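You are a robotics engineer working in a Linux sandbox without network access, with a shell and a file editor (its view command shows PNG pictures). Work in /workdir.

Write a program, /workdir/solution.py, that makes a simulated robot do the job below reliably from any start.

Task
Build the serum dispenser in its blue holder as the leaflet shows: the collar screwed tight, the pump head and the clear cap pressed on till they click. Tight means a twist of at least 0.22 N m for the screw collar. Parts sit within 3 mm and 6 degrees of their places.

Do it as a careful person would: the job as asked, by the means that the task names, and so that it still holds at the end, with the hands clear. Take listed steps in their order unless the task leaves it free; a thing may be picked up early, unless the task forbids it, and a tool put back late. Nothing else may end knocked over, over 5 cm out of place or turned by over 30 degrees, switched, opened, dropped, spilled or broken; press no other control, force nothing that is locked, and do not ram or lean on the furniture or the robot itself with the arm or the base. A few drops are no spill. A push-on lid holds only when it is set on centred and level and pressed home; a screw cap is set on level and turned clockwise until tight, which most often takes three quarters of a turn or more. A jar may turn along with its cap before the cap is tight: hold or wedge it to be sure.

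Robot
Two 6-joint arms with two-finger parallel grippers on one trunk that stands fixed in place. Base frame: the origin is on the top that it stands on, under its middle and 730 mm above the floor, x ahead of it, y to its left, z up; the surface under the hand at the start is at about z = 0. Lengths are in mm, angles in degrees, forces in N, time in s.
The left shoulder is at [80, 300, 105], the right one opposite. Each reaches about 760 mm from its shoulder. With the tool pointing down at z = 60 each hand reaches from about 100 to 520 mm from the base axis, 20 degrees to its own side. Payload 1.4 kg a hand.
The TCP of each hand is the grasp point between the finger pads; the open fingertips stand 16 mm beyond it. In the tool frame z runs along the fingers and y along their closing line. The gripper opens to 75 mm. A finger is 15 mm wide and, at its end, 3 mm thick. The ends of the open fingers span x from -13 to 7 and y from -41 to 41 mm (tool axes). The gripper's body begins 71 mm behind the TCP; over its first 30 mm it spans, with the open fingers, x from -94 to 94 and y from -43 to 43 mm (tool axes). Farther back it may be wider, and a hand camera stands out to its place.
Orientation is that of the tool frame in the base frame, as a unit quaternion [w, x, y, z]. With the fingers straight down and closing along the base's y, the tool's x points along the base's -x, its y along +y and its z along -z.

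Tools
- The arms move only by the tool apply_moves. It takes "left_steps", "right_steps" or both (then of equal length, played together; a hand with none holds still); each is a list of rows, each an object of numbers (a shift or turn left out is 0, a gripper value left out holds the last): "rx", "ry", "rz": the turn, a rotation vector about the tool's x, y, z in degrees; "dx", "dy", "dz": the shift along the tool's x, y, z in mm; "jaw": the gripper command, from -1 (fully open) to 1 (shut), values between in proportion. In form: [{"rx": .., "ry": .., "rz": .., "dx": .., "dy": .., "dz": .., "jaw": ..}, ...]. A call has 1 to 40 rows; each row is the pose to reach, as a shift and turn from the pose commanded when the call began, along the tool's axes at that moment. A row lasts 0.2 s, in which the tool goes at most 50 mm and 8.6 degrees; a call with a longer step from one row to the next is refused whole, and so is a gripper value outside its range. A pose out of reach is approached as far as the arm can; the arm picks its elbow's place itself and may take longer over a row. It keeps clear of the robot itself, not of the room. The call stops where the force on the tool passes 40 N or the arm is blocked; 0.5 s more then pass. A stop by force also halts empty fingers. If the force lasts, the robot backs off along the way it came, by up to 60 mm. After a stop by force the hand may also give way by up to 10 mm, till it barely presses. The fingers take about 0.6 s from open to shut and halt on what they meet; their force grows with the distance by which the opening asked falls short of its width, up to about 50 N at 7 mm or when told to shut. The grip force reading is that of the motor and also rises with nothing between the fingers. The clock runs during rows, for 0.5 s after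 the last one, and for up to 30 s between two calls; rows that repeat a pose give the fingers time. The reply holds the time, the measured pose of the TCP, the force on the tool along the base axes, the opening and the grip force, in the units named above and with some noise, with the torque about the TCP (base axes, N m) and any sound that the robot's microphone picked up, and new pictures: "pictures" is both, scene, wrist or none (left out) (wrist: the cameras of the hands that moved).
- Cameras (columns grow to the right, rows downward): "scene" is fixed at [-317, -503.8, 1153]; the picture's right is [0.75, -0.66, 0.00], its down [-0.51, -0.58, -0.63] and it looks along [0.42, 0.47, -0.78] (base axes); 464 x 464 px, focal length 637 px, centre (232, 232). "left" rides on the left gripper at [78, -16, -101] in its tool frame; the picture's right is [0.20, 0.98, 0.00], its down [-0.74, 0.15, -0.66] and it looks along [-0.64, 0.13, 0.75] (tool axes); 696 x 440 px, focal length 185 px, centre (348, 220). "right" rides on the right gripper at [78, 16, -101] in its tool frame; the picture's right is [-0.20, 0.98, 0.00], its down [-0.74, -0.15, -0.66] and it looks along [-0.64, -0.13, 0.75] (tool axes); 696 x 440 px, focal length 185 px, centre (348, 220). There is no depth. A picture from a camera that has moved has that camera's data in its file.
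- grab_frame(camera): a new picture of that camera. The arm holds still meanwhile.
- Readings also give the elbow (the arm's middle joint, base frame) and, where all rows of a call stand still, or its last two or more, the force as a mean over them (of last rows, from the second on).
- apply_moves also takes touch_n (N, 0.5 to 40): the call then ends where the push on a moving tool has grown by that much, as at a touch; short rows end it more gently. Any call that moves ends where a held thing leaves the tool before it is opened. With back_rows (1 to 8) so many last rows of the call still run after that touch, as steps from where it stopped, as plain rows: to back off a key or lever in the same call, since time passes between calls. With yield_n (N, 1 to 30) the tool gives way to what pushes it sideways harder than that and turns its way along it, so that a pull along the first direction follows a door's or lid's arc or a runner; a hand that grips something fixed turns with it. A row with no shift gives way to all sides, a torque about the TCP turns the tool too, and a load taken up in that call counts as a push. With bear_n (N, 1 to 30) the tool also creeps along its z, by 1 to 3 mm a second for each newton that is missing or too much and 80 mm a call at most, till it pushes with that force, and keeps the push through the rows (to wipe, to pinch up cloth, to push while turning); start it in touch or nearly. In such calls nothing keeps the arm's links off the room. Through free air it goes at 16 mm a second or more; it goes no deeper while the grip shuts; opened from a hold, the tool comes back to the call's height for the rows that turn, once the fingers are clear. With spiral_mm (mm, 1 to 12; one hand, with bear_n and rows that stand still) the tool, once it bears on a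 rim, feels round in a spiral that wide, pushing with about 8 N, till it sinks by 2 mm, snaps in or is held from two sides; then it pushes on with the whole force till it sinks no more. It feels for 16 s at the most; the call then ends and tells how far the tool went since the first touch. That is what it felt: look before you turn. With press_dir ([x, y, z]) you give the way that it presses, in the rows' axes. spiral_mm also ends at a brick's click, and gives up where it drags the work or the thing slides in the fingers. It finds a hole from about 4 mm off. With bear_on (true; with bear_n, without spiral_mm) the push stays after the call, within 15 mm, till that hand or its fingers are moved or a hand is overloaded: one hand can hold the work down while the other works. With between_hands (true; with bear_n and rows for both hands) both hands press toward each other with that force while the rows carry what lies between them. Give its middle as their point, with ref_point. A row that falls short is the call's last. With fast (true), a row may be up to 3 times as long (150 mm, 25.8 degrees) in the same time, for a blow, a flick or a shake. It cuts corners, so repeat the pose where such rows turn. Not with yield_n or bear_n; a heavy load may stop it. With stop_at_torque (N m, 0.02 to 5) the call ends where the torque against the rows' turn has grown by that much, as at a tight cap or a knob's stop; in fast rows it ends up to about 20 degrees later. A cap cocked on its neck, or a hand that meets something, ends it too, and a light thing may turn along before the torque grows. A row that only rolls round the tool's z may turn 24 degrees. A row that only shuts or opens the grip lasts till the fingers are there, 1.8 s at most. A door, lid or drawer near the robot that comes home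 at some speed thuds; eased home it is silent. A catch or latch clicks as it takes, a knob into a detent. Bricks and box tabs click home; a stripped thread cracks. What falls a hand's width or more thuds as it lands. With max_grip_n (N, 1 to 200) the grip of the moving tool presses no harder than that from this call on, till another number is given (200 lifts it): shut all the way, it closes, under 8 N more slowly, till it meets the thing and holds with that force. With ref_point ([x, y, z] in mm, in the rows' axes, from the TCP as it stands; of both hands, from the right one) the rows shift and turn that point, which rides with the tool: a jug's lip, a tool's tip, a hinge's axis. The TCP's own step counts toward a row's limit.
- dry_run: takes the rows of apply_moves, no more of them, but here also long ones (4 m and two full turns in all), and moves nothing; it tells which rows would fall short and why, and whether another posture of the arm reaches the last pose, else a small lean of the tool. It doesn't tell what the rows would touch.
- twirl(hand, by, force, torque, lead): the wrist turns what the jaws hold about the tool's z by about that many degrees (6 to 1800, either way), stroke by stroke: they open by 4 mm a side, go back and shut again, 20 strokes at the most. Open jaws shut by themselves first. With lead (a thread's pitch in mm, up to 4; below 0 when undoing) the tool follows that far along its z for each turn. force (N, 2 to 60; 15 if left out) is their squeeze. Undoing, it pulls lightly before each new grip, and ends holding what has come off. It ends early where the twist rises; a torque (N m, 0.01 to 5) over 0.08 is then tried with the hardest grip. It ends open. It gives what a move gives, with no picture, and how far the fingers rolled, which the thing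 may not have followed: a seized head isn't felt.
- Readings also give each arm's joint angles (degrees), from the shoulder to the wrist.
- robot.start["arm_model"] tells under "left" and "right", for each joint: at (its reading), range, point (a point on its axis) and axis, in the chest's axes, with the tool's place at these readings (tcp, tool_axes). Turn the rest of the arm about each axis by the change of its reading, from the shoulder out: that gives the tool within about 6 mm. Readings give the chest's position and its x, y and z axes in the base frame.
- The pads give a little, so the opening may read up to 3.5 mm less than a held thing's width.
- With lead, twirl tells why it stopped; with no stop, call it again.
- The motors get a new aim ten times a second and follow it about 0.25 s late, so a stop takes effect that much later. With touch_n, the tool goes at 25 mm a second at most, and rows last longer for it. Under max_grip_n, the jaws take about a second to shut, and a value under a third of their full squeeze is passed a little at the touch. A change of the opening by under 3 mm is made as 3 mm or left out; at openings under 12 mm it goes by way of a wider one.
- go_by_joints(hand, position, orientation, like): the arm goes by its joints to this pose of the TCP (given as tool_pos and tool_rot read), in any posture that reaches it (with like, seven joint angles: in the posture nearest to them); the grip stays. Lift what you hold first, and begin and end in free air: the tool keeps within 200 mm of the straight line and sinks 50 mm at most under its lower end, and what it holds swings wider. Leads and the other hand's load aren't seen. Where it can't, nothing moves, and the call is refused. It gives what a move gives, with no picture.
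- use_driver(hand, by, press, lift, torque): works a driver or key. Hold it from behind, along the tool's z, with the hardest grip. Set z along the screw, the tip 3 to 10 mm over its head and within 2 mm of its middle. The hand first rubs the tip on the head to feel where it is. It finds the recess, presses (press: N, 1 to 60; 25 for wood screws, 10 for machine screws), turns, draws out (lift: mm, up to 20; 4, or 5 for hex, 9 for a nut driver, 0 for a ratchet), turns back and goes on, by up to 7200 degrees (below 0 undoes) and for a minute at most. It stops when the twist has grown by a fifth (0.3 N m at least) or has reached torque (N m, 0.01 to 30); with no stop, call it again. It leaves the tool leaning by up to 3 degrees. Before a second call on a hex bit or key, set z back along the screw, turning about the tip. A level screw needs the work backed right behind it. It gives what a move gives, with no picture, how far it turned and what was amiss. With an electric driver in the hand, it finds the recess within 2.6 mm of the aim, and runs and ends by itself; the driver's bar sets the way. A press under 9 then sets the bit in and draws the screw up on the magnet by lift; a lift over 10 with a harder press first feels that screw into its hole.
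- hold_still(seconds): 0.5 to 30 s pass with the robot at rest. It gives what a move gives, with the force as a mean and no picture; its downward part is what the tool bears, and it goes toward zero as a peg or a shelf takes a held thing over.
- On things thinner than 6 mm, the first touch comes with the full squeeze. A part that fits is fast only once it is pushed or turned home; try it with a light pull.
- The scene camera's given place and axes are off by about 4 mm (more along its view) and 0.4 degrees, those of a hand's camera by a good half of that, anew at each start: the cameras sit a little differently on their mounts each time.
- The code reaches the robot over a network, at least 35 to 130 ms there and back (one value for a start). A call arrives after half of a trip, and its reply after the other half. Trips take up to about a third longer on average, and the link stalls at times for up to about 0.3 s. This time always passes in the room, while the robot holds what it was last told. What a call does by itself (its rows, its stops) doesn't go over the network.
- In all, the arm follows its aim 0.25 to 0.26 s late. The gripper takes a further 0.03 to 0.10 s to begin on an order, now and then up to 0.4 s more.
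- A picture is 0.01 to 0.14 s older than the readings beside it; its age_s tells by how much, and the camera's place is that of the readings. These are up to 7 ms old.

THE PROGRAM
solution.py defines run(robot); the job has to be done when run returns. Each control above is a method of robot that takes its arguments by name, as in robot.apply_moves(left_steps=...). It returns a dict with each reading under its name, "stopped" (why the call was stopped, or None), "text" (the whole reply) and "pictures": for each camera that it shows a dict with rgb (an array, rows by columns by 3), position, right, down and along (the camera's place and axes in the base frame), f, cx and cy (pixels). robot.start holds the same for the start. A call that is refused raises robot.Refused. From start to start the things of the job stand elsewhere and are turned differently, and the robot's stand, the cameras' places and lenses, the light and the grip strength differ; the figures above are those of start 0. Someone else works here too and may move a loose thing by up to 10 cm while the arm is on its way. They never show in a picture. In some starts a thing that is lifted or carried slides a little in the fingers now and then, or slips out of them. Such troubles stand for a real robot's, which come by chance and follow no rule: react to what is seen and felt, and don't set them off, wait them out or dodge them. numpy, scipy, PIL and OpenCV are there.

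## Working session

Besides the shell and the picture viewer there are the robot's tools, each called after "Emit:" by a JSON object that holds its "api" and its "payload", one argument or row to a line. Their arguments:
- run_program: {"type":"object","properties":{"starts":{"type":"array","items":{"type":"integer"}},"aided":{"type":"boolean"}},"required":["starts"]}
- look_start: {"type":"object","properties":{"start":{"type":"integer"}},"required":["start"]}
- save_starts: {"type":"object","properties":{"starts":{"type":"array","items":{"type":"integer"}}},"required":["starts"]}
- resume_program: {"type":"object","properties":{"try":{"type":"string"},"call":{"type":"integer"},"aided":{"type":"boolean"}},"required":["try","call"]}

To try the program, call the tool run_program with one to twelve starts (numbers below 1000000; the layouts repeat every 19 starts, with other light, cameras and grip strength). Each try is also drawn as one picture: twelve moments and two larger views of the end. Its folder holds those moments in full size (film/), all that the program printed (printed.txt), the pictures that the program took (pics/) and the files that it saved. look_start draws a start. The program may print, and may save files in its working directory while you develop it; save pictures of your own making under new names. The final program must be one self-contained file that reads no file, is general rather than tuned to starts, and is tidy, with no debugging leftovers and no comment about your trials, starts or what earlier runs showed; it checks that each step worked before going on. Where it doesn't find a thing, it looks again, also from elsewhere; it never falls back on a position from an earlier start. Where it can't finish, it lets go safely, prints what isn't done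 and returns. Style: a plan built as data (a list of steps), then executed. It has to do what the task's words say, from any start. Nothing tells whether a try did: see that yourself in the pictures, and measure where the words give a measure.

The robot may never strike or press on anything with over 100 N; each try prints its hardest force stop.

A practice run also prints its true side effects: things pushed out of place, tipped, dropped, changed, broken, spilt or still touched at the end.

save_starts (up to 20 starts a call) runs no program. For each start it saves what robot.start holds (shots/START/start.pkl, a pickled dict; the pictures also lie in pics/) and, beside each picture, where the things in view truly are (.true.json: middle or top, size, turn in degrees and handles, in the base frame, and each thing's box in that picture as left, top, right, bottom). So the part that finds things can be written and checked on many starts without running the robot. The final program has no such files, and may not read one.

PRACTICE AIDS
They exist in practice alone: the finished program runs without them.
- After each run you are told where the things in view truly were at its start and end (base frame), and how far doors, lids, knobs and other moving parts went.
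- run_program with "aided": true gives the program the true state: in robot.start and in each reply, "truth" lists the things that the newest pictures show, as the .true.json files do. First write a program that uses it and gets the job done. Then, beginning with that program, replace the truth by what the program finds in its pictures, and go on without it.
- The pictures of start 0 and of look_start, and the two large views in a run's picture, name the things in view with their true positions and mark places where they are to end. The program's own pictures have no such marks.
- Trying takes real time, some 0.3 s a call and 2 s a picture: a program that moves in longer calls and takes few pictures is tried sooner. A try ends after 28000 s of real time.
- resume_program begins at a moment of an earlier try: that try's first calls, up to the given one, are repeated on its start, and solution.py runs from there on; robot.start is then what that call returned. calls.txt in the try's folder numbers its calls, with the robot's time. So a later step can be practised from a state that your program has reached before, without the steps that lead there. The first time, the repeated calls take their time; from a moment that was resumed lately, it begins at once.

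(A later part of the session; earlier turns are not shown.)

```bash
cd /workdir && cat src/a_core.py src/b_shapes.py
```

```text
"""Builds the serum dispenser in its blue holder, part by part as the leaflet shows.

The arms' readings are off by degrees, so each arm first calibrates itself on the
holder and the parts. Every part is then found, gripped, measured in the fingers,
lined up over the stack by the hand camera, put in, and checked where it sits.
Lengths are in mm, angles in degrees, forces in N. Poses are 4 x 4 matrices.
"""
from dataclasses import dataclass
from functools import cache, cached_property
from itertools import combinations

import cv2
import numpy as np
from scipy.spatial import cKDTree
from scipy.spatial.transform import Rotation

UP = np.array([0.0, 0.0, 1.0])
inv = np.linalg.inv


class Failed(Exception):
    """A step, or one attempt at it, did not work."""


# ------------------------------------------------------------------ poses

def frame(axes, at):
    axes, at = np.asarray(axes, float), np.asarray(at, float)
    pose = np.zeros(np.broadcast_shapes(axes.shape[:-2], at.shape[:-1]) + (4, 4))
    pose[..., :3, :3], pose[..., :3, 3], pose[..., 3, 3] = axes, at, 1
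    return pose


def turn(vector):
    vector = np.asarray(vector, float)
    matrices = Rotation.from_rotvec(vector.reshape(-1, 3), degrees=True).as_matrix()
    return matrices.reshape(vector.shape + (3,))


def turn_of(axes):
    vectors = Rotation.from_matrix(axes.reshape(-1, 3, 3)).as_rotvec(degrees=True)
    return vectors.reshape(axes.shape[:-1])


def twist(vector):
    """The pose made of a rotation vector and a shift."""
    vector = np.asarray(vector, float)
    return frame(turn(vector[..., :3]), vector[..., 3:])


def twist_of(pose):
    return np.concatenate([turn_of(pose[..., :3, :3]), pose[..., :3, 3]], -1)


def shift(x=0.0, y=0.0, z=0.0):
    return frame(np.eye(3), np.stack(np.broadcast_arrays(x, y, z), -1))


def upright(at, yaw=0.0):
    return frame(turn(np.multiply.outer(yaw, UP)), at)


def hand_pose(at, yaw, pitch):
    """Fingers down, camera looking toward yaw, fingers leaning that way by pitch."""
    lean = frame(turn(np.multiply.outer(180.0 - np.asarray(pitch), [0, 1, 0])), np.zeros(3))
    return upright(at, yaw) @ lean


def carry(pose, points):
    return points @ np.swapaxes(pose[..., :3, :3], -1, -2) + pose[..., None, :3, 3]


def unit(vectors):
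    return vectors / np.maximum(np.linalg.norm(vectors, axis=-1, keepdims=True), 1e-9)


def bearing(vector):
    return np.degrees(np.arctan2(vector[..., 1], vector[..., 0]))


def wrap(angle, period=360.0):
    return (angle + period / 2) % period - period / 2


def tilt_of(pose):
    return float(np.degrees(np.arccos(np.clip(pose[2, 2], -1, 1))))


def grid(*axes):
    return np.stack(np.meshgrid(*axes, indexing="ij"), -1).reshape(-1, len(axes))


# ------------------------------------------------------------------ arms

JAW_SPAN = 75.0
ROWS_PER_CALL = 40
STIFFNESS = np.array([80.0, 80, 80, 10, 10, 10])    # N m a radian
LINK_MASSES = np.array([1.3, 1.0, 0.8, 0.9])
CARRIED_BY_JOINT = np.array([1, 2, 3, 5])[None] >= np.arange(6)[:, None]

# How an arm may differ from its readings: usual value and spread of each kind of error.
OFFSETS, BASE, MOUNT, SAG, PLAY = slice(0, 6), slice(6, 12), slice(12, 18), slice(18, 24), 24
USUAL_ERRORS = np.r_[np.zeros(18), 0, 0.03, 0.1, 0.17, 0.5, 0, 0.13]
ERROR_SPREAD = np.r_[[2.0] * 6, 0.8, 0.8, 0.01, 8, 8, 3, [0.25] * 3, [2.5] * 3,
                     0.01, 0.02, 0.04, 0.08, 0.3, 0.01, 0.04]


def leverage(tool, pivots, axes):
    """The joints' torques (N m) for each newton with which the fingertips push down."""
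    tips = tool[..., None, :3, 3] + 10 * tool[..., None, :3, 2]
    return np.cross(axes, tips - pivots) @ -UP / 1000


class Arm:
    """One arm: its kinematics, its calibration and its moves to true poses."""

    def __init__(self, robot, side):
        self.robot, self.side = robot, side
        start = robot.start
        model = start["arm_model"][side]
        chest = frame(np.transpose(start["chest axes"]), start["chest position"])
        self.joints = [i for i, axis in enumerate(model["axis"]) if any(axis)]
        self.zero = np.array(model["at"])[self.joints]
        self.limits = np.array(model["range"])[self.joints]
        self.pivots = carry(chest, np.array(model["point"])[self.joints])
        self.axes = unit(np.array(model["axis"])[self.joints] @ chest[:3, :3].T)
        self.tool_at_zero = chest @ frame(turn(turn_of(np.transpose(model["tool_axes"]))), model["tcp"])
        self.foot = self.pivots[0] * [1, 1, 0]
        self.outward = np.sign(self.foot[1])
        self.held, self.grip = None, np.eye(4)
        self.errors = USUAL_ERRORS.copy()
        self.q, self.slack, self.push, self.opening = self.zero, 0.0, 0.0, JAW_SPAN
        self.take(start)
        self.order = self.q
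        self.lens = inv(self.read) @ lens_pose(start["pictures"][side])

    def chain(self, q):
        """The tool's pose and the joints' pivots and axes at joint angles q."""
        link = frame(np.eye(3), np.zeros(q.shape[:-1] + (3,)))
        pivots, axes = [], []
        for j, (pivot, axis) in enumerate(zip(self.pivots, self.axes)):
            pivots.append(link[..., :3, :3] @ pivot + link[..., :3, 3])
            axes.append(link[..., :3, :3] @ axis)
            spin = turn((q[..., j, None] - self.zero[j]) * axis)
            link = link @ frame(spin, pivot - spin @ pivot)
        return link @ self.tool_at_zero, np.stack(pivots, -2), np.stack(axes, -2)

    def true_chain(self, q, slack=0.0, errors=None, push=0.0):
        """As chain, with joint offsets, sag, gear play and the base's error put in."""
        errors = self.errors if errors is None else errors
        tool, pivots, axes = self.chain(q)
        middles = np.stack([pivots[..., 1:3, :].mean(-2), pivots[..., 2:4, :].mean(-2),
                            pivots[..., 4, :], tool[..., :3, 3] - 90 * tool[..., :3, 2]], -2)
        levers = np.cross(middles[..., None, :, :] - pivots[..., None, :], -UP * 9.81e-3)
        torques = ((levers * axes[..., None, :]).sum(-1) * LINK_MASSES * CARRIED_BY_JOINT).sum(-1)
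        bent = q + errors[..., OFFSETS] + errors[..., SAG] * (torques - push * leverage(tool, pivots, axes))
        bent[..., 0] -= errors[..., PLAY] * slack
        tool, pivots, axes = self.chain(bent)
        return shift(*self.foot) @ twist(errors[..., BASE]) @ shift(*-self.foot) @ tool, pivots, axes

    def solve(self, poses, seed=None, chain=None):
        """Joint angles for the poses, and how far inside the joints' limits they lie."""
        chain = chain or self.true_chain
        if seed is None:
            seed = np.broadcast_to([0.0, 15, 95, 55, 90, 0], poses.shape[:-2] + (6,)).copy()
            swing = bearing(poses[..., :3, 3] - self.foot) - bearing(self.tool_at_zero[:3, 3] - self.foot)
            seed[..., 0] = self.zero[0] + swing * self.axes[0, 2]
        q = np.array(seed, float)
        for _ in range(30):
            tool, pivots, axes = chain(q)
            spin = np.radians(turn_of(poses[..., :3, :3] @ np.swapaxes(tool[..., :3, :3], -1, -2)))
            miss = np.concatenate([poses[..., :3, 3] - tool[..., :3, 3], 200 * spin], -1)
            if np.abs(miss).max() < 0.02:
                break
            rates = np.concatenate([np.cross(axes, tool[..., None, :3, 3] - pivots), 200 * axes], -1)
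            normal = rates @ np.swapaxes(rates, -1, -2) + 30 * np.eye(6)
            step = np.degrees(np.linalg.solve(normal, rates @ miss[..., None]))[..., 0]
            q = q + step / np.maximum(1, np.abs(step).max(-1, keepdims=True) / 20)
        room = np.minimum(q - self.limits[:, 0], self.limits[:, 1] - q)
        room[..., 2] = np.minimum(room[..., 2], q[..., 2] - 20)
        return q, np.where(np.abs(miss).max(-1) < 0.5, room.min(-1), -90.0)

    def take(self, reply):
        """Takes in the readings of a reply."""
        self.reply = reply
        w, x, y, z = reply[self.side + "_tool_rot"]
        self.read = frame(Rotation.from_quat([x, y, z, w]).as_matrix(), reply[self.side + "_tool_pos"])
        q = self.solve(self.read, np.array(reply[self.side + "_joint angles"])[self.joints], self.chain)[0]
        self.slack = float(np.clip(self.slack + (q[0] - self.q[0]) / USUAL_ERRORS[PLAY], -1, 1))
        self.q = q
        self.width = reply[self.side + "_gripper_width"]
        self.force = np.array(reply[self.side + "_contact_force"])
        return reply

    @property
    def pose(self):
        return self.true_chain(self.q, self.slack, push=self.push)[0]

    @property
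    def mount(self):
        return self.lens @ twist(self.errors[MOUNT])

    @property
    def aim(self):
        """The true pose that the present command stands for."""
        return self.true_chain(self.order, self.slack)[0]

    def play(self, orders, **options):
        """Commands rows of joint angles."""
        jaw = float(np.clip(1 - 2 * self.opening / JAW_SPAN, -1, 1))
        steps = twist_of(inv(self.chain(self.order)[0]) @ self.chain(np.asarray(orders))[0])
        rows = [dict(zip(("rx", "ry", "rz", "dx", "dy", "dz"), map(float, row)), jaw=jaw) for row in steps]
        self.take(self.robot.apply_moves(**{self.side + "_steps": rows}, **options))
        self.order = self.q if self.reply["stopped"] else orders[-1]
        return self.reply["stopped"]

    def path(self, goal, speed, start=None):
        """Eased poses to the goal, swinging round the arm's foot and keeping the hand's lean."""
        start = self.pose if start is None else start
        ends = []
        for pose in (start, goal):
            reach = pose[:3, 3] - self.foot
            yaw = bearing(pose[:3, 1]) - 90
            lean = turn(-yaw * UP) @ pose[:3, :3]
            ends.append((np.array([np.hypot(*reach[:2]), bearing(reach), reach[2],
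                                   wrap(yaw - bearing(reach))]), lean))
        (first, lean), (last, last_lean) = ends
        change, bend = last - first, turn_of(lean.T @ last_lean)
        length = np.linalg.norm([change[0], np.radians(change[1]) * max(first[0], last[0]), change[2]])
        angle = max(abs(change[1] + change[3]), abs(change[3])) + np.linalg.norm(bend)
        count = int(np.ceil(1.5 * max(length / speed, angle / 7.0, 0.1)))
        share = np.arange(1, count + 1) / count
        share = (share ** 2 * (3 - 2 * share))[:, None]
        radius, swing, height, yaw = (first + share * change).T
        at = self.foot + np.c_[radius * np.cos(np.radians(swing)), radius * np.sin(np.radians(swing)), height]
        return upright(at, swing + yaw) @ frame(lean @ turn(share * bend), np.zeros(3))

    def move(self, goal, speed=35.0, **options):
        """Moves through free air to a true pose; speed is in mm a row."""
        self.order = self.q
        orders = self.solve(self.path(goal, speed))[0]
        orders = np.r_[orders, orders[-1:]]
        for first in range(0, len(orders), ROWS_PER_CALL):
            if self.play(orders[first:first + ROWS_PER_CALL], **options):
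                break
        return self.reply["stopped"]

    def lean(self, goal, push=0.0, rows=1, **options):
        """Commands a pose nearby, and so far beyond it that the soft joints push down with that force there."""
        q = self.solve(goal, self.q, lambda q: self.true_chain(q, self.slack, push=push))[0]
        change = q + np.degrees(push * leverage(*self.chain(q)) / STIFFNESS) - self.order
        self.push = push
        rows = max(rows, int(np.abs(change).sum() / 3) + 1)
        return self.play(self.order + change * np.linspace(0, 1, rows + 1)[1:, None], **options)

    def settle(self, goal, within=0.6, tries=6):
        """Nudges the arm until it rests at the goal."""
        for _ in range(tries):
            miss = twist_of(inv(self.pose) @ goal)
            if np.linalg.norm(miss[3:]) < within and np.linalg.norm(miss[:3]) < 0.8:
                break
            self.lean(self.aim @ twist(0.9 * miss))

    def set_jaw(self, opening, force=200, rows=4):
        self.opening = opening
        self.play([self.order] * rows, max_grip_n=force)


def lens_pose(picture):
    axes = np.c_[picture["right"], picture["down"], picture["along"]]
    return frame(turn(turn_of(axes)), picture["position"])


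# ------------------------------------------------------------------ shapes

@dataclass(frozen=True)
class Section:
    """A level cut through a thing: a rectangle with rounded corners."""
    x: float
    y: float
    corner: float
    at: tuple = (0.0, 0.0)

    def distance(self, points):
        over = np.abs(points[..., :2] - self.at) - [self.x - self.corner, self.y - self.corner]
        return np.linalg.norm(np.maximum(over, 0), axis=-1) + np.minimum(over.max(-1), 0) - self.corner

    @cache
    def border(self):
        angles = np.radians(np.arange(0.5, 361))
        outward = np.c_[np.cos(angles), np.sin(angles)]
        return self.at + self.corner * outward + np.sign(outward) * [self.x - self.corner, self.y - self.corner]

    @cache
    def rim(self, z):
        """Evenly spaced points round the section at height z, with their tangents."""
        border = self.border()
        run = np.r_[0, np.cumsum(np.linalg.norm(np.diff(border, axis=0), axis=1))]
        count = int(np.clip(run[-1] / 2.5, 12, 48))
        marks = (np.arange(count)[:, None] + [0.5, 0.45, 0.55]) * run[-1] / count
        x, y = (np.interp(marks, run, side) for side in border.T)
        points = np.stack([x, y, np.full_like(x, z)], -1)
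        return points[:, 0], unit(points[:, 2] - points[:, 1])

    def flanks(self, bottom, top, eye):
        """Points on the two upright lines that bound the section as the eye sees it."""
        border = self.border()
        aside = wrap(bearing(border - eye[:2]) - bearing(-eye))
        count = int(np.clip((top - bottom) / 3, 1, 14))
        heights = bottom + (np.arange(count) + 0.5) * (top - bottom) / count
        points = np.array([[*border[i], z] for i in (aside.argmin(), aside.argmax()) for z in heights])
        return points, np.broadcast_to(UP, points.shape)


def disc(radius, at=(0.0, 0.0)):
    return Section(radius, radius, radius, at)


def square(half, corner=0.0):
    return Section(half, half, corner)


@dataclass(frozen=True)
class Shape:
    """A thing that stands on its origin."""
    name: str
    solids: tuple           # (section, bottom, top), from the foot up
    rims: tuple             # (section, height) of the edges that show
    patches: tuple          # (radius, height) of the rings where its tone shows
    tone: tuple             # the ranges of its brightness, red, blue and roughness against the table's
    bore: tuple = None      # (section, bottom) of the opening in its top
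    symmetry: float = 0.0   # the turn after which it looks the same, 0 if it is round

    @property
    def height(self):
        return self.solids[-1][2]

    @property
    def radius(self):
        return max(np.linalg.norm(section.border(), axis=1).max() for section, _, _ in self.solids)

    def distance(self, points, hollow=False):
        z = points[..., 2]
        gap = np.min([np.maximum(section.distance(points), np.maximum(bottom - z, z - top))
                      for section, bottom, top in self.solids], axis=0)
        if hollow and self.bore:
            gap = np.maximum(gap, np.minimum(-self.bore[0].distance(points), z - self.bore[1]))
        return gap

    def outline(self, eye):
        curves = [section.rim(z) for section, z in self.rims]
        curves += [section.flanks(bottom, top, eye) for section, bottom, top in self.solids if top - bottom > 4]
        return tuple(np.concatenate(part) for part in zip(*curves))


ANY = (-9.0, 9.0)
PLATE, SOCKET, BODY = Section(40.1, 48.1, 4.0), square(29, 2.5), square(19.8, 3.8)
HOLDER = Shape("holder",
               solids=((PLATE, 0, 5.4), (SOCKET, 5.4, 37.5)),
               rims=((PLATE, 0.5), (PLATE, 5.4), (SOCKET, 37.5), (square(23), 38),
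                     *((disc(4, (x, y)), 6.8) for x in (-31.1, 31.1) for y in (-39.1, 39.1))),
               patches=((27, 37.5), (33, 30), (38, 5)), tone=(ANY, (-0.65, -0.12), (0.25, 0.7), ANY),
               bore=(square(23), 6), symmetry=180)
CASE = Shape("case",
             solids=((BODY, 0, 71.8), (disc(18.1), 71.8, 82)),
             rims=((BODY, 0.2), (BODY, 71.8), (disc(17.7), 81.8), (disc(16.1), 82)),
             patches=((20, 12), (20, 30), (20, 66)), tone=(ANY, (0.12, 0.5), (0.2, 0.7), ANY),
             bore=(disc(16.1), 3), symmetry=90)
CARTRIDGE = Shape("cartridge",
                  solids=((disc(14.95), 0, 88),),
                  rims=((disc(14.95), 0.9), (disc(15), 72), (disc(15), 88), (disc(8.05), 87.2)),
                  patches=((15, 15), (15, 38), (15, 60)), tone=(ANY, (0.2, 0.42), (0, 0.15), ANY),
                  bore=(disc(9), 70))
INSERT = Shape("pump insert",
               solids=((disc(7.7), 0, 14), (disc(14.5), 14, 15.5), (disc(9), 15.5, 25.3), (disc(2.85), 25.3, 45.5)),
               rims=((disc(7.7), 0.7), (disc(14.5), 14), (disc(14.6), 15.5), (disc(8.9), 25.3),
                     (disc(2.85), 26.3), (disc(2.85), 45)),
               patches=((11.5, 15.5), (6, 25)), tone=((0.08, 0.8), (-0.03, 0.05), (-0.08, 0), ANY))
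COLLAR = Shape("collar",
               solids=((disc(20.7), 0, 24), (disc(17.5), 24, 30.7)),
               rims=((disc(20.7), 0.8), (disc(20.6), 24), (disc(17.5), 30.7), (disc(9.25), 30.7)),
               patches=((20.7, 6), (20.7, 16), (14, 31)), tone=(ANY, (0.1, 0.3), (-0.8, -0.25), ANY),
               bore=(disc(9.25), 0))
SPRING = Shape("spring",
               solids=((disc(5.8), 0, 12),),
               rims=((disc(5.9), 0), (disc(6), 12), (disc(3.2), 12)),
               patches=((5, 12), (6, 8), (0, 12)), tone=(ANY, (-0.05, 0.06), (-0.1, 0.03), (0.07, 0.8)),
               bore=(disc(3.2), 0))
HEAD = Shape("pump head",
             solids=((disc(10.8), 0, 23.3), (disc(9.5), 23.3, 25)),
             rims=((disc(10.8), 0.3), (disc(10.9), 23.3), (disc(2.65), 25.2)),
             patches=((11, 7), (11, 17), (7, 25)), tone=((-2.5, -0.5), (-0.07, 0.08), (-0.07, 0.07), ANY))
CAP = Shape("cap",
            solids=((disc(19.9), 0, 42),),
            rims=((disc(20.2), -0.1), (disc(20.2), 2.4), (disc(19.1), 42)),
            patches=((20, 12), (20, 22), (20, 32)), tone=((-0.5, 0.05), (0.025, 0.11), (0.02, 0.11), ANY))


@dataclass(eq=False)
class Thing:
    shape: Shape
    pose: np.ndarray

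    @property
    def at(self):
        return self.pose[:3, 3]

    @property
    def middle(self):
        return self.at + self.pose[:3, 2] * self.shape.height / 2

    def distance(self, points, hollow=False):
        return self.shape.distance((points - self.at) @ self.pose[:3, :3], hollow)

    def moved(self, motion):
        return Thing(self.shape, motion @ self.pose)
```

```bash
cd /workdir && cat src/c_vision.py src/d_calib.py
```

```text
# ------------------------------------------------------------------ pictures

# The hand in its tool frame. A finger is given from its inner face outward: (x, thickness, z).
FINGER = np.array([(x, y, z) for z, far, near, thick in ((16.5, -2, 7, 3), (8, -10, 8, 4), (0, -18, 8, 8),
                                                       (-20, -38, 8, 12), (-40, -65, 8, 25), (-60, -90, 8, 33))
                   for x in (far, near) for y in (0, thick)], float)
PALM = grid([-100, 10], [-52, 52], [-58, -105])
SIGHT_STEPS = np.geomspace(0.8, 160, 56)
EDGE_NOISE = 0.3


class View:
    """One picture of a hand camera, and where it was taken."""

    def __init__(self, arm, picture):
        self.arm, self.slack, self.push, self.width = arm, arm.slack, arm.push, arm.width
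        self.q = arm.solve(lens_pose(picture) @ inv(arm.lens), arm.q, arm.chain)[0]
        self.rgb, self.focal = picture["rgb"], picture["f"]
        self.centre = np.array([picture["cx"], picture["cy"]])
        self.locate()

    def locate(self):
        self.tool = self.arm.true_chain(self.q, self.slack, push=self.push)[0]
        self.camera = self.tool @ self.arm.mount
        self.__dict__.pop("hidden", None)

    @property
    def eye(self):
        return self.camera[:3, 3]

    def pixels(self, points):
        local = (points - self.eye) @ self.camera[:3, :3]
        return self.centre + self.focal * local[..., :2] / np.maximum(local[..., 2:], 1.0)

    def rays(self, pixels):
        slopes = (pixels - self.centre) / self.focal
        return unit(np.concatenate([slopes, np.ones_like(slopes[..., :1])], -1) @ self.camera[:3, :3].T)

    @cached_property
    def hidden(self):
        """1 where the hand itself fills the picture, and along its margin."""
        mask = np.zeros(self.rgb.shape[:2], np.uint8)
        for corners in [PALM] + [(FINGER + [0, self.width / 2, 0]) * [1, side, 1] for side in (-1, 1)]:
            hull = cv2.convexHull(self.pixels(carry(self.tool, corners)).astype(np.int32))
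            cv2.fillConvexPoly(mask, hull, 1)
        mask[[0, -1]] = mask[:, [0, -1]] = 1
        return cv2.dilate(mask, np.ones((5, 5), np.uint8))

    def shows(self, points):
        return sample(self.hidden, self.pixels(points), cv2.INTER_NEAREST) == 0

    @cached_property
    def tones(self):
        """Brightness, red, blue and roughness of each pixel, against those of the table."""
        logs = np.log(cv2.GaussianBlur(self.rgb, (0, 0), 0.7).astype(np.float32) + 12)
        light, hue = logs.mean(2), logs[..., ::2] - logs[..., 1:2]
        ground = grid(np.arange(0, 450, 10.0), self.eye[1] + np.arange(-400, 400, 10.0), [0.0])
        greys = sample(hue, self.pixels(ground[self.shows(ground)]))
        greys = np.r_[greys[np.linalg.norm(greys, axis=1) < 0.2], np.zeros((10, 2))]
        around = np.log(cv2.medianBlur(self.rgb.mean(2).astype(np.uint8), 61).astype(np.float32) + 12)
        rough = np.sqrt(cv2.GaussianBlur((light - cv2.GaussianBlur(light, (0, 0), 2)) ** 2, (0, 0), 1.2))
        return np.dstack([light - around, hue - np.median(greys, axis=0), rough]).astype(np.float16)

    def likeness(self, shape):
        """From 0 to 1 for each pixel: how well it has the shape's tone."""
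        low, high = np.float32(shape.tone).T
        return np.exp2(-np.square(np.square(np.square((2 * self.tones - low - high) / (high - low)))).sum(2))

    def grain(self, blur):
        """The direction of the edges as a doubled angle, fading out where there are none."""
        image = cv2.GaussianBlur(self.rgb.astype(np.float32), (0, 0), 0.6)
        dx, dy = (cv2.Sobel(image, -1, *order, scale=1 / 8) for order in ((1, 0), (0, 1)))
        parts = np.stack([dx * dx - dy * dy, 2 * dx * dy, dx * dx + dy * dy], -1).sum(2)
        parts = parts[..., :2] / (parts[..., 2:] + 25)
        return cv2.GaussianBlur(parts, (0, 0), blur)

    def edges(self, pixels, normals, reach):
        """How far along each normal the likeliest edge lies, and how clear it is."""
        steps = np.arange(-reach - 1, reach + 1.01, 0.25)
        along = normals[:, None, ::-1] * [1, -1]
        line = pixels[:, None] + steps[:, None] * normals[:, None]
        image = self.rgb.astype(np.float32)
        strip = np.mean([sample(image, line + k * along, cv2.INTER_CUBIC) for k in (-1, 0, 1)], axis=0)
        rise = np.linalg.norm(strip[:, 6:] - strip[:, :-6], axis=2)
        before, here, after, steps = rise[:, :-2], rise[:, 1:-1], rise[:, 2:], steps[4:-4]
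        peaks = here * ((here > before) & (here >= after))
        best = np.arange(len(peaks)), (np.sqrt(peaks) * np.exp(-(steps / reach) ** 2)).argmax(1)
        bend = np.minimum(before - 2 * here + after, -1e-6)[best]
        offsets = steps[best[1]] + 0.25 * np.clip((before - after)[best] / (2 * bend), -1, 1)
        return offsets, np.clip((peaks[best] - 5) / 20, 0, 1)

    def trace(self, thing, others=()):
        """The points of a thing's outline that can be seen from here, and their normals in the picture."""
        points, tangents = thing.shape.outline((self.eye - thing.at) @ thing.pose[:3, :3])
        points, tangents = carry(thing.pose, points), tangents @ thing.pose[:3, :3].T
        seen = self.shows(points)
        sight = points[:, None] + unit(self.eye - points)[:, None] * SIGHT_STEPS[:, None]
        seen &= thing.distance(sight, hollow=True).min(1) > -0.2
        for other in others:
            if other is not thing and np.linalg.norm(other.middle - sight, axis=-1).min() < other.shape.height + 40:
                seen &= other.distance(sight[:, 4:], hollow=True).min(1) > 0.2
        points, tangents = points[seen], tangents[seen]
        return points, unit(self.pixels(points + 0.2 * tangents) - self.pixels(points))[:, ::-1] * [1, -1]


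def sample(image, pixels, method=cv2.INTER_LINEAR):
    flat = np.clip(pixels - 0.5, -9, 9999).reshape(-1, 2).astype(np.float32)
    rows = np.resize(flat, (len(flat) // 1024 + 1, 1024, 2))
    values = cv2.remap(image, rows, None, method, borderMode=cv2.BORDER_REPLICATE)
    return values.reshape((-1,) + image.shape[2:])[:len(flat)].reshape(pixels.shape[:-1] + image.shape[2:])


def agreement(view, grain, points, normals):
    """For each point, how well the picture's edges run along the outline there."""
    doubled = np.stack([normals[..., 0] ** 2 - normals[..., 1] ** 2, 2 * normals[..., 0] * normals[..., 1]], -1)
    return (sample(grain, view.pixels(points)) * doubled).sum(-1)


@dataclass
class Fit:
    motion: np.ndarray      # carries the things from where they were thought to be to where they are seen
    evidence: np.ndarray    # rows of (weights, miss): what the edges alone say of a further twist of the pivot
    match: float            # the share of the outline that lies on an edge
    count: int              # the number of outline points in sight


def fit(views, things, pivot, spread, others=(), reaches=(3, 2, 1.5, 1.2, 1.2)):
    """Moves things as one body till their outlines lie on the pictures' edges.

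    The body may turn about and shift along the pivot's axes by about spread.
    """
    spread, change = np.maximum(spread, 1e-4), np.zeros(6)
    for reach in reaches:
        at = pivot @ twist(change)
        body = [thing.moved(at @ inv(pivot)) for thing in things]
        rows, hits = [np.zeros((7, 7))], [np.zeros(0)]
        for view in views:
            for thing in body:
                points, normals = view.trace(thing, body + [other for other in others if other not in things])
                if not len(points):
                    continue
                pixels = view.pixels(points)
                offsets, clear = view.edges(pixels, normals, reach)
                rates = np.stack([((view.pixels(points + 0.1 * axis) - pixels) * normals).sum(1) / 0.1
                                  for axis in at[:3, :3].T], -1)
                turns = np.radians(np.cross(carry(inv(at), points), rates))
                trust = clear / (1 + (3 * offsets / reach) ** 2) * min(1, 25 / len(points))
                rows.append(np.c_[turns, rates, offsets] * np.sqrt(trust)[:, None] / EDGE_NOISE)
                hits.append(np.minimum(2 * clear, 1) * np.exp(-(offsets / 0.7) ** 4))
        evidence = np.linalg.qr(np.concatenate(rows), mode="r")[:6]
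        step = np.linalg.lstsq(np.r_[evidence[:, :6], np.diag(1 / spread)], np.r_[evidence[:, 6], -change / spread])[0]
        change = change + step
    evidence[:, 6] -= evidence[:, :6] @ step
    hits = np.concatenate(hits)
    return Fit(pivot @ twist(change) @ inv(pivot), evidence, hits.sum() / max(len(hits), 1), len(hits))


def search(views, thing, span, step, others=(), yaws=(0.0,), blur=1.2):
    """The level shift within span, and the turn, at which a thing's outline agrees best with the pictures."""
    marks = np.arange(-span, span + step / 2, step)
    shifts = grid(marks, marks, [0.0])
    grains = [view.grain(blur) for view in views]
    best = (-1.0, thing)
    for yaw in yaws:
        turned = Thing(thing.shape, thing.pose @ upright(np.zeros(3), yaw))
        total, count = np.zeros(len(shifts)), 10
        for view, grain in zip(views, grains):
            points, normals = view.trace(turned, [other for other in others if other is not thing])
            total += agreement(view, grain, points + shifts[:, None], normals).sum(1)
            count += len(points)
        if total.max() / count > best[0]:
            best = (total.max() / count, turned.moved(shift(*shifts[total.argmax()])))
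    return best


def tone_scores(views, shape, spots):
    """For each spot on the table, how much the pictures show the shape's tone there and not beside it."""
    inside = [(r * np.cos(a), r * np.sin(a), z) for r, z in shape.patches for a in (-0.8, 0, 0.8)]
    wide, gap = shape.radius, 4 + shape.radius / 5
    beside = [(0, side * (wide + gap), shape.height * z) for side in (-1, 1) for z in (0.25, 0.75)]
    beside += [(wide + gap, 0, 0), (-wide - gap, 0, shape.height)]
    total, weight = np.zeros(len(spots)), np.full(len(spots), 0.3)
    for view in views:
        seen = np.flatnonzero(view.shows(spots + UP * shape.height / 2))
        away = view.eye - spots[seen]
        points = carry(upright(spots[seen], bearing(away)), np.array(inside + beside))
        likeness, shown = sample(view.likeness(shape), view.pixels(points)), view.shows(points)
        trust = shown.mean(1) ** 2 * np.minimum(1, (250 / np.linalg.norm(away, axis=1)) ** 2)
        total[seen] += trust * (likeness[:, :len(inside)].mean(1) - likeness[:, len(inside):].mean(1))
        weight[seen] += trust
    return total / weight


def best_spots(scores, spots, apart, count):
    scores = scores.copy()
    for _ in range(count):
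        best = scores.argmax()
        if scores[best] < 0.1:
            break
        yield spots[best], scores[best]
        scores[np.linalg.norm(spots - spots[best], axis=1) < apart] = 0


def closest(views, thing, count):
    shown = [view for view in views if view.shows(thing.middle) and np.linalg.norm(view.eye - thing.at) < 480]
    return sorted(shown, key=lambda view: np.linalg.norm(view.eye - thing.at))[:count]


def find(views, shape, spots, others=()):
    """The likeliest upright things of that shape on the spots: (score, thing), best first."""
    found = []
    for spot, tone in best_spots(tone_scores(views, shape, spots), spots, shape.radius + 5, 4):
        thing = Thing(shape, upright(spot))
        near = closest(views, thing, 6)
        thing = search(near, thing, 6, 1.5, others, np.arange(0, shape.symmetry or 1, 7.5))[1]
        seen = fit(near, [thing], thing.pose, [0, 0, 5 if shape.symmetry else 0, 3, 3, 0], others)
        thing = thing.moved(seen.motion)
        found.append((tone * search(near, thing, 0, 1, others, blur=0.5)[0], thing))
    return sorted(found, key=lambda entry: -entry[0])


def point_cloud(views):
    """Points on whatever has a pattern, each met by rays from several pictures."""
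    sift, marks, points = cv2.SIFT_create(1000, 3, 0.015), [], [np.zeros((0, 3))]
    for view in views:
        keys, looks = sift.detectAndCompute(cv2.cvtColor(view.rgb, cv2.COLOR_RGB2GRAY), 1 - view.hidden)
        if len(keys) > 10:
            rays = view.rays(np.array([key.pt for key in keys]) + 0.25).astype(np.float32)
            marks.append((view.eye.astype(np.float32), rays, np.sqrt(looks / looks.sum(1, keepdims=True))))
    for (eye, rays, looks), (eye2, rays2, looks2) in combinations(marks, 2):
        base = eye2 - eye
        alike = looks @ looks2.T * (np.abs(unit(np.cross(rays, base)) @ rays2.T) < 0.005)
        best, first = alike.argmax(1), alike.max(1)
        alike[np.arange(len(best)), best] = 0
        normal = np.cross(rays, rays2[best])
        depths = [(np.cross(base, ray) * normal).sum(1) / ((normal ** 2).sum(1) + 1e-9) for ray in (rays2[best], rays)]
        good = (first > 0.87) & (1 - first < 0.6 * (1 - alike.max(1))) & (np.linalg.norm(normal, axis=1) > 0.12)
        good &= (np.min(depths, 0) > 140) & (np.max(depths, 0) < 650)
        met = (eye + rays * depths[0][:, None])[good]
        points.append(np.delete(met, cKDTree(met).query_pairs(8, output_type="ndarray")[:, 1], axis=0))
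    points = np.concatenate(points)
    return points[cKDTree(points).query_ball_point(points, 4, return_length=True) >= 3]


def leaning_board(points):
    """Points all over the largest leaning face in the cloud, blank parts included."""
    points = points[(points[:, 2] > 25) & (points[:, 2] < 300)]
    normals = turn(np.outer(np.arange(-60, 61, 1.5), UP))[:, None] @ turn(np.outer(np.arange(10, 40, 1.5), [0, 1, 0]))
    normals = normals[..., 0].reshape(-1, 3)
    counts = np.array([np.histogram(points @ normal, np.arange(-200, 900, 6))[0] for normal in normals])
    if counts.max() < 20:
        return np.zeros((0, 3))
    which, layer = np.unravel_index(counts.argmax(), counts.shape)
    normal, depth = normals[which], -197 + 6 * layer
    across = unit(np.cross(UP, normal))
    upward = np.cross(normal, across)
    ends = np.percentile(points[np.abs(points @ normal - depth) < 5] @ across, [1, 99])
    face = grid(np.arange(ends[0] - 50, ends[1] + 50, 8), np.arange(-600, 900, 8)) @ [across, upward]
    face += (depth - 4) * normal
    return face[(face[:, 2] > 0) & (face[:, 2] < 280)]


# ------------------------------------------------------------------ calibration

VIEW_SCATTER = np.array([0.1, 0.1, 0.1, 0.3, 0.3, 0.3])


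@dataclass
class Sighting:
    """A thing that stands on the table, as one picture shows it."""
    view: View
    thing: Thing
    seen: np.ndarray        # its pose in the camera's frame
    evidence: np.ndarray


def sight(view, thing, guess=None, others=(), reaches=(2, 1.5, 1.2, 1.2)):
    """A sighting of the thing near its known pose, or near the guess, if its outline is there."""
    guess = guess or thing
    spread = [2, 2, 2 if guess.shape.symmetry else 0, 4, 4, 4]
    found = fit([view], [guess], guess.pose, spread, [other for other in others if other is not thing], reaches)
    if found.count < 25 or found.match < 0.45:
        return None
    scatter = found.evidence[:, :6] * VIEW_SCATTER
    evidence = np.linalg.solve(np.linalg.cholesky(np.eye(6) + scatter @ scatter.T), found.evidence)
    return Sighting(view, thing, inv(view.camera) @ found.motion @ guess.pose, evidence)


def adjust(sightings, rounds=4, tolerance=3.0):
    """Finds the arms' errors and the things' places that explain all sightings best."""
    arms = list(dict.fromkeys(s.view.arm for s in sightings))
    things = list(dict.fromkeys(s.thing for s in sightings))
    size, split = len(ERROR_SPREAD), len(ERROR_SPREAD) * len(arms)
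    state = np.concatenate([(arm.errors - USUAL_ERRORS) / ERROR_SPREAD for arm in arms] + [np.zeros(3 * len(things))])
    pull = np.r_[np.ones(split), np.ravel([(0.01, 0.01, 0.01 if t.shape.symmetry else 100) for t in things])]
    evidence = np.array([s.evidence for s in sightings])
    unseen = inv([s.seen for s in sightings])

    def unpack(states):
        errors = USUAL_ERRORS + ERROR_SPREAD * states[:, :split].reshape(len(states), -1, size)
        moves = states[:, split:].reshape(len(states), -1, 3)
        return errors, np.array([t.pose for t in things]) @ upright(moves * [1, 1, 0], moves[..., 2])

    def misses(states):
        errors, poses = unpack(states)
        cameras = np.zeros((len(states), len(sightings), 4, 4))
        for i, arm in enumerate(arms):
            own = [k for k, s in enumerate(sightings) if s.view.arm is arm]
            q, slack = (np.array([getattr(sightings[k].view, key) for k in own]) for key in ("q", "slack"))
            tools = arm.true_chain(q, slack, errors[:, i, None])[0]
            cameras[:, own] = tools @ arm.lens @ twist(errors[:, i, None, MOUNT])
        gaps = twist_of(unseen @ inv(cameras) @ poses[:, [things.index(s.thing) for s in sightings]])
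        return (evidence[..., :6] @ gaps[..., None])[..., 0] - evidence[..., 6]

    for left in range(rounds, 0, -1):
        miss = misses(state + 1e-3 * np.eye(len(state) + 1, len(state), -1))
        trust = 1 / np.sqrt(1 + (miss[0] ** 2).sum(1, keepdims=True) / (tolerance * 1.5 ** (left - 1)) ** 2)
        rates = ((miss[1:] - miss[0]) * trust).reshape(len(state), -1).T / 1e-3
        state -= np.linalg.lstsq(np.r_[rates, np.diag(pull)], np.r_[(miss[0] * trust).ravel(), pull * state])[0]
    errors, poses = unpack(state[None])
    for arm, found in zip(arms, errors[0]):
        arm.errors = found
    for thing, found in zip(things, poses[0]):
        thing.pose = found
    return np.linalg.norm(misses(np.r_[state[:split], np.zeros(3 * len(things))][None])[0], axis=1)
```

```bash
cd /workdir && cat src/e_bench.py src/f_plan.py src/g_parts.py
```

```text
# ------------------------------------------------------------------ the bench

SWEEP = (35, 0, -35, -65)       # bearings of the first look round, counted away from the other arm
# Places to look at the holder from: ahead of it, beside it, height, the hand's yaw and its pitch.
HOLDER_VIEWS = ((-20, -120, 135, -30, 10), (-40, -90, 140, 45, 15), (-90, 0, 135, 0, 35), (0, 0, 130, 0, 10),
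                (40, 0, 200, 0, 30), (-40, 90, 140, -45, 15), (-20, 120, 135, 30, 10))
HOLDER_REACH = 540.0
FOUND_SCORE = 0.15
TRUNK = Shape("trunk", ((disc(55), 0, 65), (disc(28), 65, 600)), (), (), ())
SHOULDER = Shape("shoulder", ((disc(60), 0, 150),), (), (), ())


def spots_round(middle, radius, step):
    marks = np.arange(-radius, radius + 1.0, step)
    spots = grid(marks, marks, [0.0])
    spots = spots[np.linalg.norm(spots, axis=1) <= radius] + middle * [1, 1, 0]
    return spots[spots[:, 0] > 10]


def ring_pose(arm, swing):
    """A pose high up and close to the arm's foot, clear of all that stands on the table."""
    return hand_pose(arm.foot + turn(swing * UP) @ [205, 0, 180], swing, 10)


class Bench:
    """What is known of the table: the holder, the stack in it, the loose parts and what else is in the way."""

    def __init__(self, robot):
        self.robot = robot
        self.arms = [Arm(robot, side) for side in ("left", "right")]
        self.views = [View(arm, robot.start["pictures"][arm.side]) for arm in self.arms]
        self.sightings, self.stack, self.loose = [], [], {}
        self.holder, self.clutter, self.clutter_girth = None, None, None
        self.frame = [Thing(TRUNK, np.eye(4))] + [Thing(SHOULDER, shift(*arm.foot)) for arm in self.arms]

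    @property
    def things(self):
        return [self.holder, *self.stack, *self.loose.values()]

    @property
    def workers(self):
        return [arm for arm in self.arms if np.linalg.norm(self.holder.at - arm.foot) < HOLDER_REACH]

    def look(self, arm):
        self.views.append(View(arm, self.robot.grab_frame(camera=arm.side)["pictures"][arm.side]))
        return self.views[-1]

    def sweep(self, swings):
        for arm in self.arms:
            arm.move(ring_pose(arm, bearing(arm.pose[:3, 3] - arm.foot)))
        for arm in self.arms:
            for swing in swings:
                arm.move(ring_pose(arm, swing * arm.outward))
                self.look(arm)
            arm.move(ring_pose(arm, 25 * arm.outward))

    def spot_holder(self, view, spots, yaws):
        """The holder as one picture shows it, to a camera that is not yet calibrated."""
        for spot, _ in best_spots(tone_scores([view], HOLDER, spots), spots, 60, 3):
            score, guess = search([view], Thing(HOLDER, upright(spot)), 18, 3, yaws=yaws, blur=1.8)
            sighting = sight(view, self.holder, guess, reaches=(5, 4, 3, 2, 1.5, 1.2, 1.2))
            if score > 0.3 and sighting:
                return sighting
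        return None

    def find_holder(self):
        for swings in (SWEEP, (80, 55, 15, -15, -50, -80)):
            self.sweep(swings)
            seen = [self.spot_holder(view, spots_round(view.eye, 480, 6), np.arange(-90, 90, 6.0))
                    for view in self.views]
            poses = np.array([s.view.camera @ s.seen for s in seen if s]).reshape(-1, 4, 4)
            votes = (np.linalg.norm(poses[:, None, :3, 3] - poses[:, :3, 3], axis=2) < 60).sum(1)
            if len(poses) and votes.max() >= 2:
                best = poses[votes.argmax()]
                self.holder = Thing(HOLDER, upright(best[:3, 3] * [1, 1, 0], bearing(best[:3, 0])))
                return
        raise Failed("the blue holder was not found")

    def circle_holder(self, arm):
        swing = bearing(self.holder.at - arm.foot)
        for ahead, beside, height, yaw, pitch in HOLDER_VIEWS:
            at = self.holder.at + turn(swing * UP) @ [ahead, beside, height]
            poses = hand_pose(at, swing + yaw, pitch + np.arange(0, 25, 8))
            eyes = (poses @ arm.mount)[:, :3, 3]
            good = (arm.solve(poses)[1] > 4) & (np.hypot(*(eyes - arm.foot)[:, :2].T) > 90) & (eyes[:, 2] > 125)
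            if good.any():
                arm.move(poses[good.argmax()])
                self.look(arm)
        arm.move(ring_pose(arm, 25 * arm.outward))

    def calibrate(self, rounds=3):
        """Adjusts arms and places to the sightings; the stack goes with the holder."""
        before = self.holder.pose
        adjust(self.sightings, rounds)
        for thing in self.stack:
            thing.pose = self.holder.pose @ inv(before) @ thing.pose
        for view in self.views:
            view.locate()

    def sight_all(self, views, things):
        seen = (sight(view, thing, others=self.things) for view in views for thing in things
                if np.linalg.norm(view.eye - thing.at) < 420)
        return [sighting for sighting in seen if sighting]

    def free_spots(self, middle, radius):
        spots = spots_round(middle, radius, 3)
        return spots[np.min([thing.distance(spots + UP) for thing in self.things], axis=0) > 3]

    def survey(self, shapes):
        """Finds the holder, calibrates the arms on it, then finds the parts and maps what else stands there."""
        self.find_holder()
        for arm in self.workers:
            self.circle_holder(arm)
        self.views = [view for view in self.views if view.arm in self.workers]
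        yaws = bearing(self.holder.pose[:3, 0]) + np.arange(-12, 13, 3.0)
        seen = (self.spot_holder(view, spots_round(self.holder.at, 75, 4), yaws) for view in self.views)
        self.sightings = [sighting for sighting in seen if sighting]
        for rounds in (8, 4, 4):
            if len(self.sightings) < 4:
                raise Failed("the holder was not seen well enough to calibrate the arms")
            self.calibrate(rounds)
            self.sightings = self.sight_all(self.views, [self.holder])
        for shape in shapes:
            found = find(self.views, shape, self.free_spots(self.holder.at, 380), self.things)
            if found and found[0][0] > FOUND_SCORE:
                self.loose[shape] = found[0][1]
        for _ in range(2):
            self.sightings = self.sight_all(self.views, self.things)
            self.calibrate()
        self.map_clutter()

    def map_clutter(self):
        """Keeps the leaflet's face, and a column under every other point that belongs to no part."""
        cloud = point_cloud(self.views)
        cloud = cloud[(cloud[:, 2] > 8) & (np.min([t.distance(cloud) for t in self.things + self.frame], axis=0) > 12)]
        board = leaning_board(cloud)
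        rest = cloud[(cKDTree(board).query(cloud)[0] > 20) & (cloud[:, 2] < 170)]
        rest = rest[cKDTree(rest).query_ball_point(rest, 35, return_length=True) >= 6]
        columns = np.concatenate([rest * [1, 1, share] for share in (0.2, 0.4, 0.6, 0.8, 1)])
        self.clutter = cKDTree(np.r_[board, columns, [[0, 0, -999]]])
        self.clutter_girth = np.r_[np.zeros(len(board)), np.tile(2 + 0.3 * rest[:, 2], 5), 0]


# ------------------------------------------------------------------ keeping clear

# The hand as balls (x, y, z, radius) in its tool frame; a finger's y counts from its inner face.
FINGER_BALLS = np.array([(2, 1.5, 12, 4), (2, 3, 4, 6), (-8, 3, 4, 6), (1, 5, -8, 7), (-10, 5, -8, 7), (-20, 5, -8, 6),
                         (0, 7, -22, 9), (-16, 7, -22, 9), (-32, 7, -22, 9),
                         (-4, 12, -40, 14), (-28, 12, -40, 14), (-52, 12, -40, 14)], float)
BODY_BALLS = np.r_[grid([-84, -58, -32, -8], [-35, 0, 35], [-74], [19]),
                   [(-50, 0, -115, 45), (-45, 0, -160, 42), (-45, 0, -205, 42), (20, 0, -125, 18), (52, 0, -122, 18)]]
CAMERA_BALL = np.array([7.0, 0, -4, 23])
SAFE_GAP = 18.0


def hand_balls(arm, opening):
    fingers = [(FINGER_BALLS + [0, opening / 2, 0, 0]) * [1, side, 1, 1] for side in (-1, 1)]
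    return np.concatenate([*fingers, BODY_BALLS, [CAMERA_BALL + np.r_[arm.mount[:3, 3], 0]]])


def part_balls(shape, grip):
    """A held part as balls in the tool frame."""
    rims = np.concatenate([section.rim(z)[0][::4] for section, *ends in shape.solids for z in ends])
    return np.c_[carry(grip, rims), np.ones(len(rims))]


def clearance(bench, poses, balls, ignore=()):
    """For each pose of the tool, the smallest gap between the balls and anything that stands on the table."""
    middles = carry(poses, balls[:, :3])
    gaps, nearest = bench.clutter.query(middles, eps=0.2)
    gaps = gaps - bench.clutter_girth[nearest]
    for thing in bench.things + bench.frame:
        if thing not in ignore:
            gaps = np.minimum(gaps, thing.distance(middles))
    gaps = np.minimum(gaps, np.where(balls[:, 2] < -50, middles[..., 2], np.inf))
    return (gaps - balls[:, 3]).min(-1)


def crowding(gap):
    return (np.maximum(SAFE_GAP - gap, 0) / 6) ** 2


def strain(room):
    """The cost of working near the end of the arm's reach."""
    return np.where(room > 1, (np.maximum(12 - room, 0) / 6) ** 2, np.inf)


def route(bench, arm, goal, ignore=()):
    """Poses to pass on the way to the goal: up and inward as far as is needed to keep clear."""
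    start = arm.pose
    balls = hand_balls(arm, arm.width if arm.held else arm.opening)
    if arm.held:
        balls = np.r_[balls, part_balls(arm.held, arm.grip)]
    ends = clearance(bench, np.array([start, goal]), balls, ignore)
    best = (np.inf, [goal])
    for height, radius in grid([0, 70, 100, 130, 160, 180, 200, 225], [900, 420, 340, 260]):
        stops = []
        for pose in (start, goal):
            reach = (pose[:3, 3] - arm.foot) * [1, 1, 0]
            lifted = shift(z=max(height - pose[2, 3], 0)) @ pose
            while arm.solve(lifted)[1] < 2 and lifted[2, 3] > pose[2, 3]:
                lifted = shift(z=-min(15, lifted[2, 3] - pose[2, 3])) @ lifted
            inward = -unit(reach) * max(np.linalg.norm(reach) - radius, 0)
            stops.append([lifted, shift(*inward[:2], max(height - pose[2, 3], 0)) @ pose])
        stops = [start, *stops[0], *stops[1][::-1], goal]
        stops = [b for a, b in zip(stops, stops[1:]) if not np.allclose(a, b, atol=0.01)]
        poses = np.concatenate([arm.path(b, 25, a) for a, b in zip([start] + stops, stops)] + [[goal]])
        run = np.cumsum(np.linalg.norm(np.diff(poses[:, :3, 3], axis=0, prepend=[start[:3, 3]]), axis=1))
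        wanted = np.minimum(np.minimum(ends[0] + 0.15 * run, ends[1] + 0.15 * (run[-1] - run)), SAFE_GAP + 6)
        lack = max((wanted - clearance(bench, poses, balls, ignore)).max(), 0)
        cost = lack ** 2 + run[-1] / 20
        if cost < best[0] and arm.solve(poses)[1].min() > 0:
            best = (cost, stops)
            if lack < 0.5:
                break
    return best[1]


def travel(bench, arm, goal, ignore=()):
    for stop in route(bench, arm, goal, ignore):
        if arm.move(stop, 25 if arm.held else 35):
            raise Failed(f"the {arm.side} arm was stopped on its way: {arm.reply['stopped']}")


@dataclass(frozen=True)
class Part:
    """How a part is taken and where it goes; heights are those of its foot."""
    shape: Shape
    width: float            # between the fingers
    hold_at: float          # the height on the part at which it is held
    finger_depth: float     # how far beyond the TCP the fingers hold it
    squeeze: float
    enters_at: float        # above the foot of the part below: where it first meets the stack
    released_at: float      # where the fingers let go of it
    seated_at: float        # where it belongs
    base: Shape             # the part that these heights count from

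    @property
    def opening(self):
        return min(self.width + 18, JAW_SPAN)

    def hand_at(self, foot, yaw, pitch):
        return hand_pose(foot + self.hold_at * UP, yaw, pitch) @ shift(-2, 0, -self.finger_depth)

    @property
    def hover(self):
        """How far above its grip the open hand is clear of the part."""
        return self.shape.height - self.hold_at + 16 - self.finger_depth + 18


def best_yaws(bench, arm, part, thing, lifts, pitches, ignore):
    """For each pitch, the best yaw for the hand to hold the thing at these heights over its place, and its cost."""
    swing = bearing(thing.at - arm.foot)
    yaws = swing + np.arange(-90, 91, 10.0)
    if part.shape.symmetry:
        yaws = swing + wrap(bearing(thing.pose[:3, 0]) - swing + np.arange(0, 360, part.shape.symmetry))
    poses = shift(z=np.array(lifts))[:, None, None] @ part.hand_at(thing.at, yaws, pitches[:, None])
    costs = strain(arm.solve(poses)[1].min(0)) + ((yaws - swing) / 50) ** 2
    costs += crowding(clearance(bench, poses, hand_balls(arm, part.opening), ignore).min(0))
    return yaws[costs.argmin(1)], costs.min(1)


def plan_grasp(bench, part, thing, seat):
    """The arm and the hand's pitch and yaws that take the thing and bring it to its seat most easily."""
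    pitches = np.arange(0, 41, 2.5)
    lifts = [part.released_at - part.seated_at, part.enters_at - part.seated_at + 12]
    options = []
    for arm in bench.workers:
        take, take_costs = best_yaws(bench, arm, part, thing, [0, part.hover, max(part.hover, 60)], pitches, [thing])
        put, put_costs = best_yaws(bench, arm, part, seat, lifts, pitches, [thing, bench.holder, *bench.stack])
        costs = take_costs + put_costs + (pitches / 12) ** 2
        best = costs.argmin()
        options.append((costs[best], arm, pitches[best], take[best], put[best]))
    cost, *choice = min(options, key=lambda option: option[0])
    if not np.isfinite(cost):
        raise Failed(f"the {part.shape.name} is out of reach")
    return choice


PARTS = {part.shape: part for part in (
    Part(CASE, 40, 60, 4, 30, 38, 10, 10, HOLDER),
    Part(CARTRIDGE, 30, 84, 8, 30, 82, 10, 4, CASE),
    Part(INSERT, 5.7, 38, 6, 30, 88, 74, 74, CARTRIDGE),
    Part(COLLAR, 41.5, 18, 4, 30, 113.5, 76, 72, CASE),
    Part(SPRING, 12, 8.5, 10, 15, 45.5, 28, 26, INSERT),
    Part(HEAD, 22, 17, 6, 50, 45.5, 33, 33, INSERT),
    Part(CAP, 40, 30, 4, 15, 63, 24, 24, COLLAR))}
```

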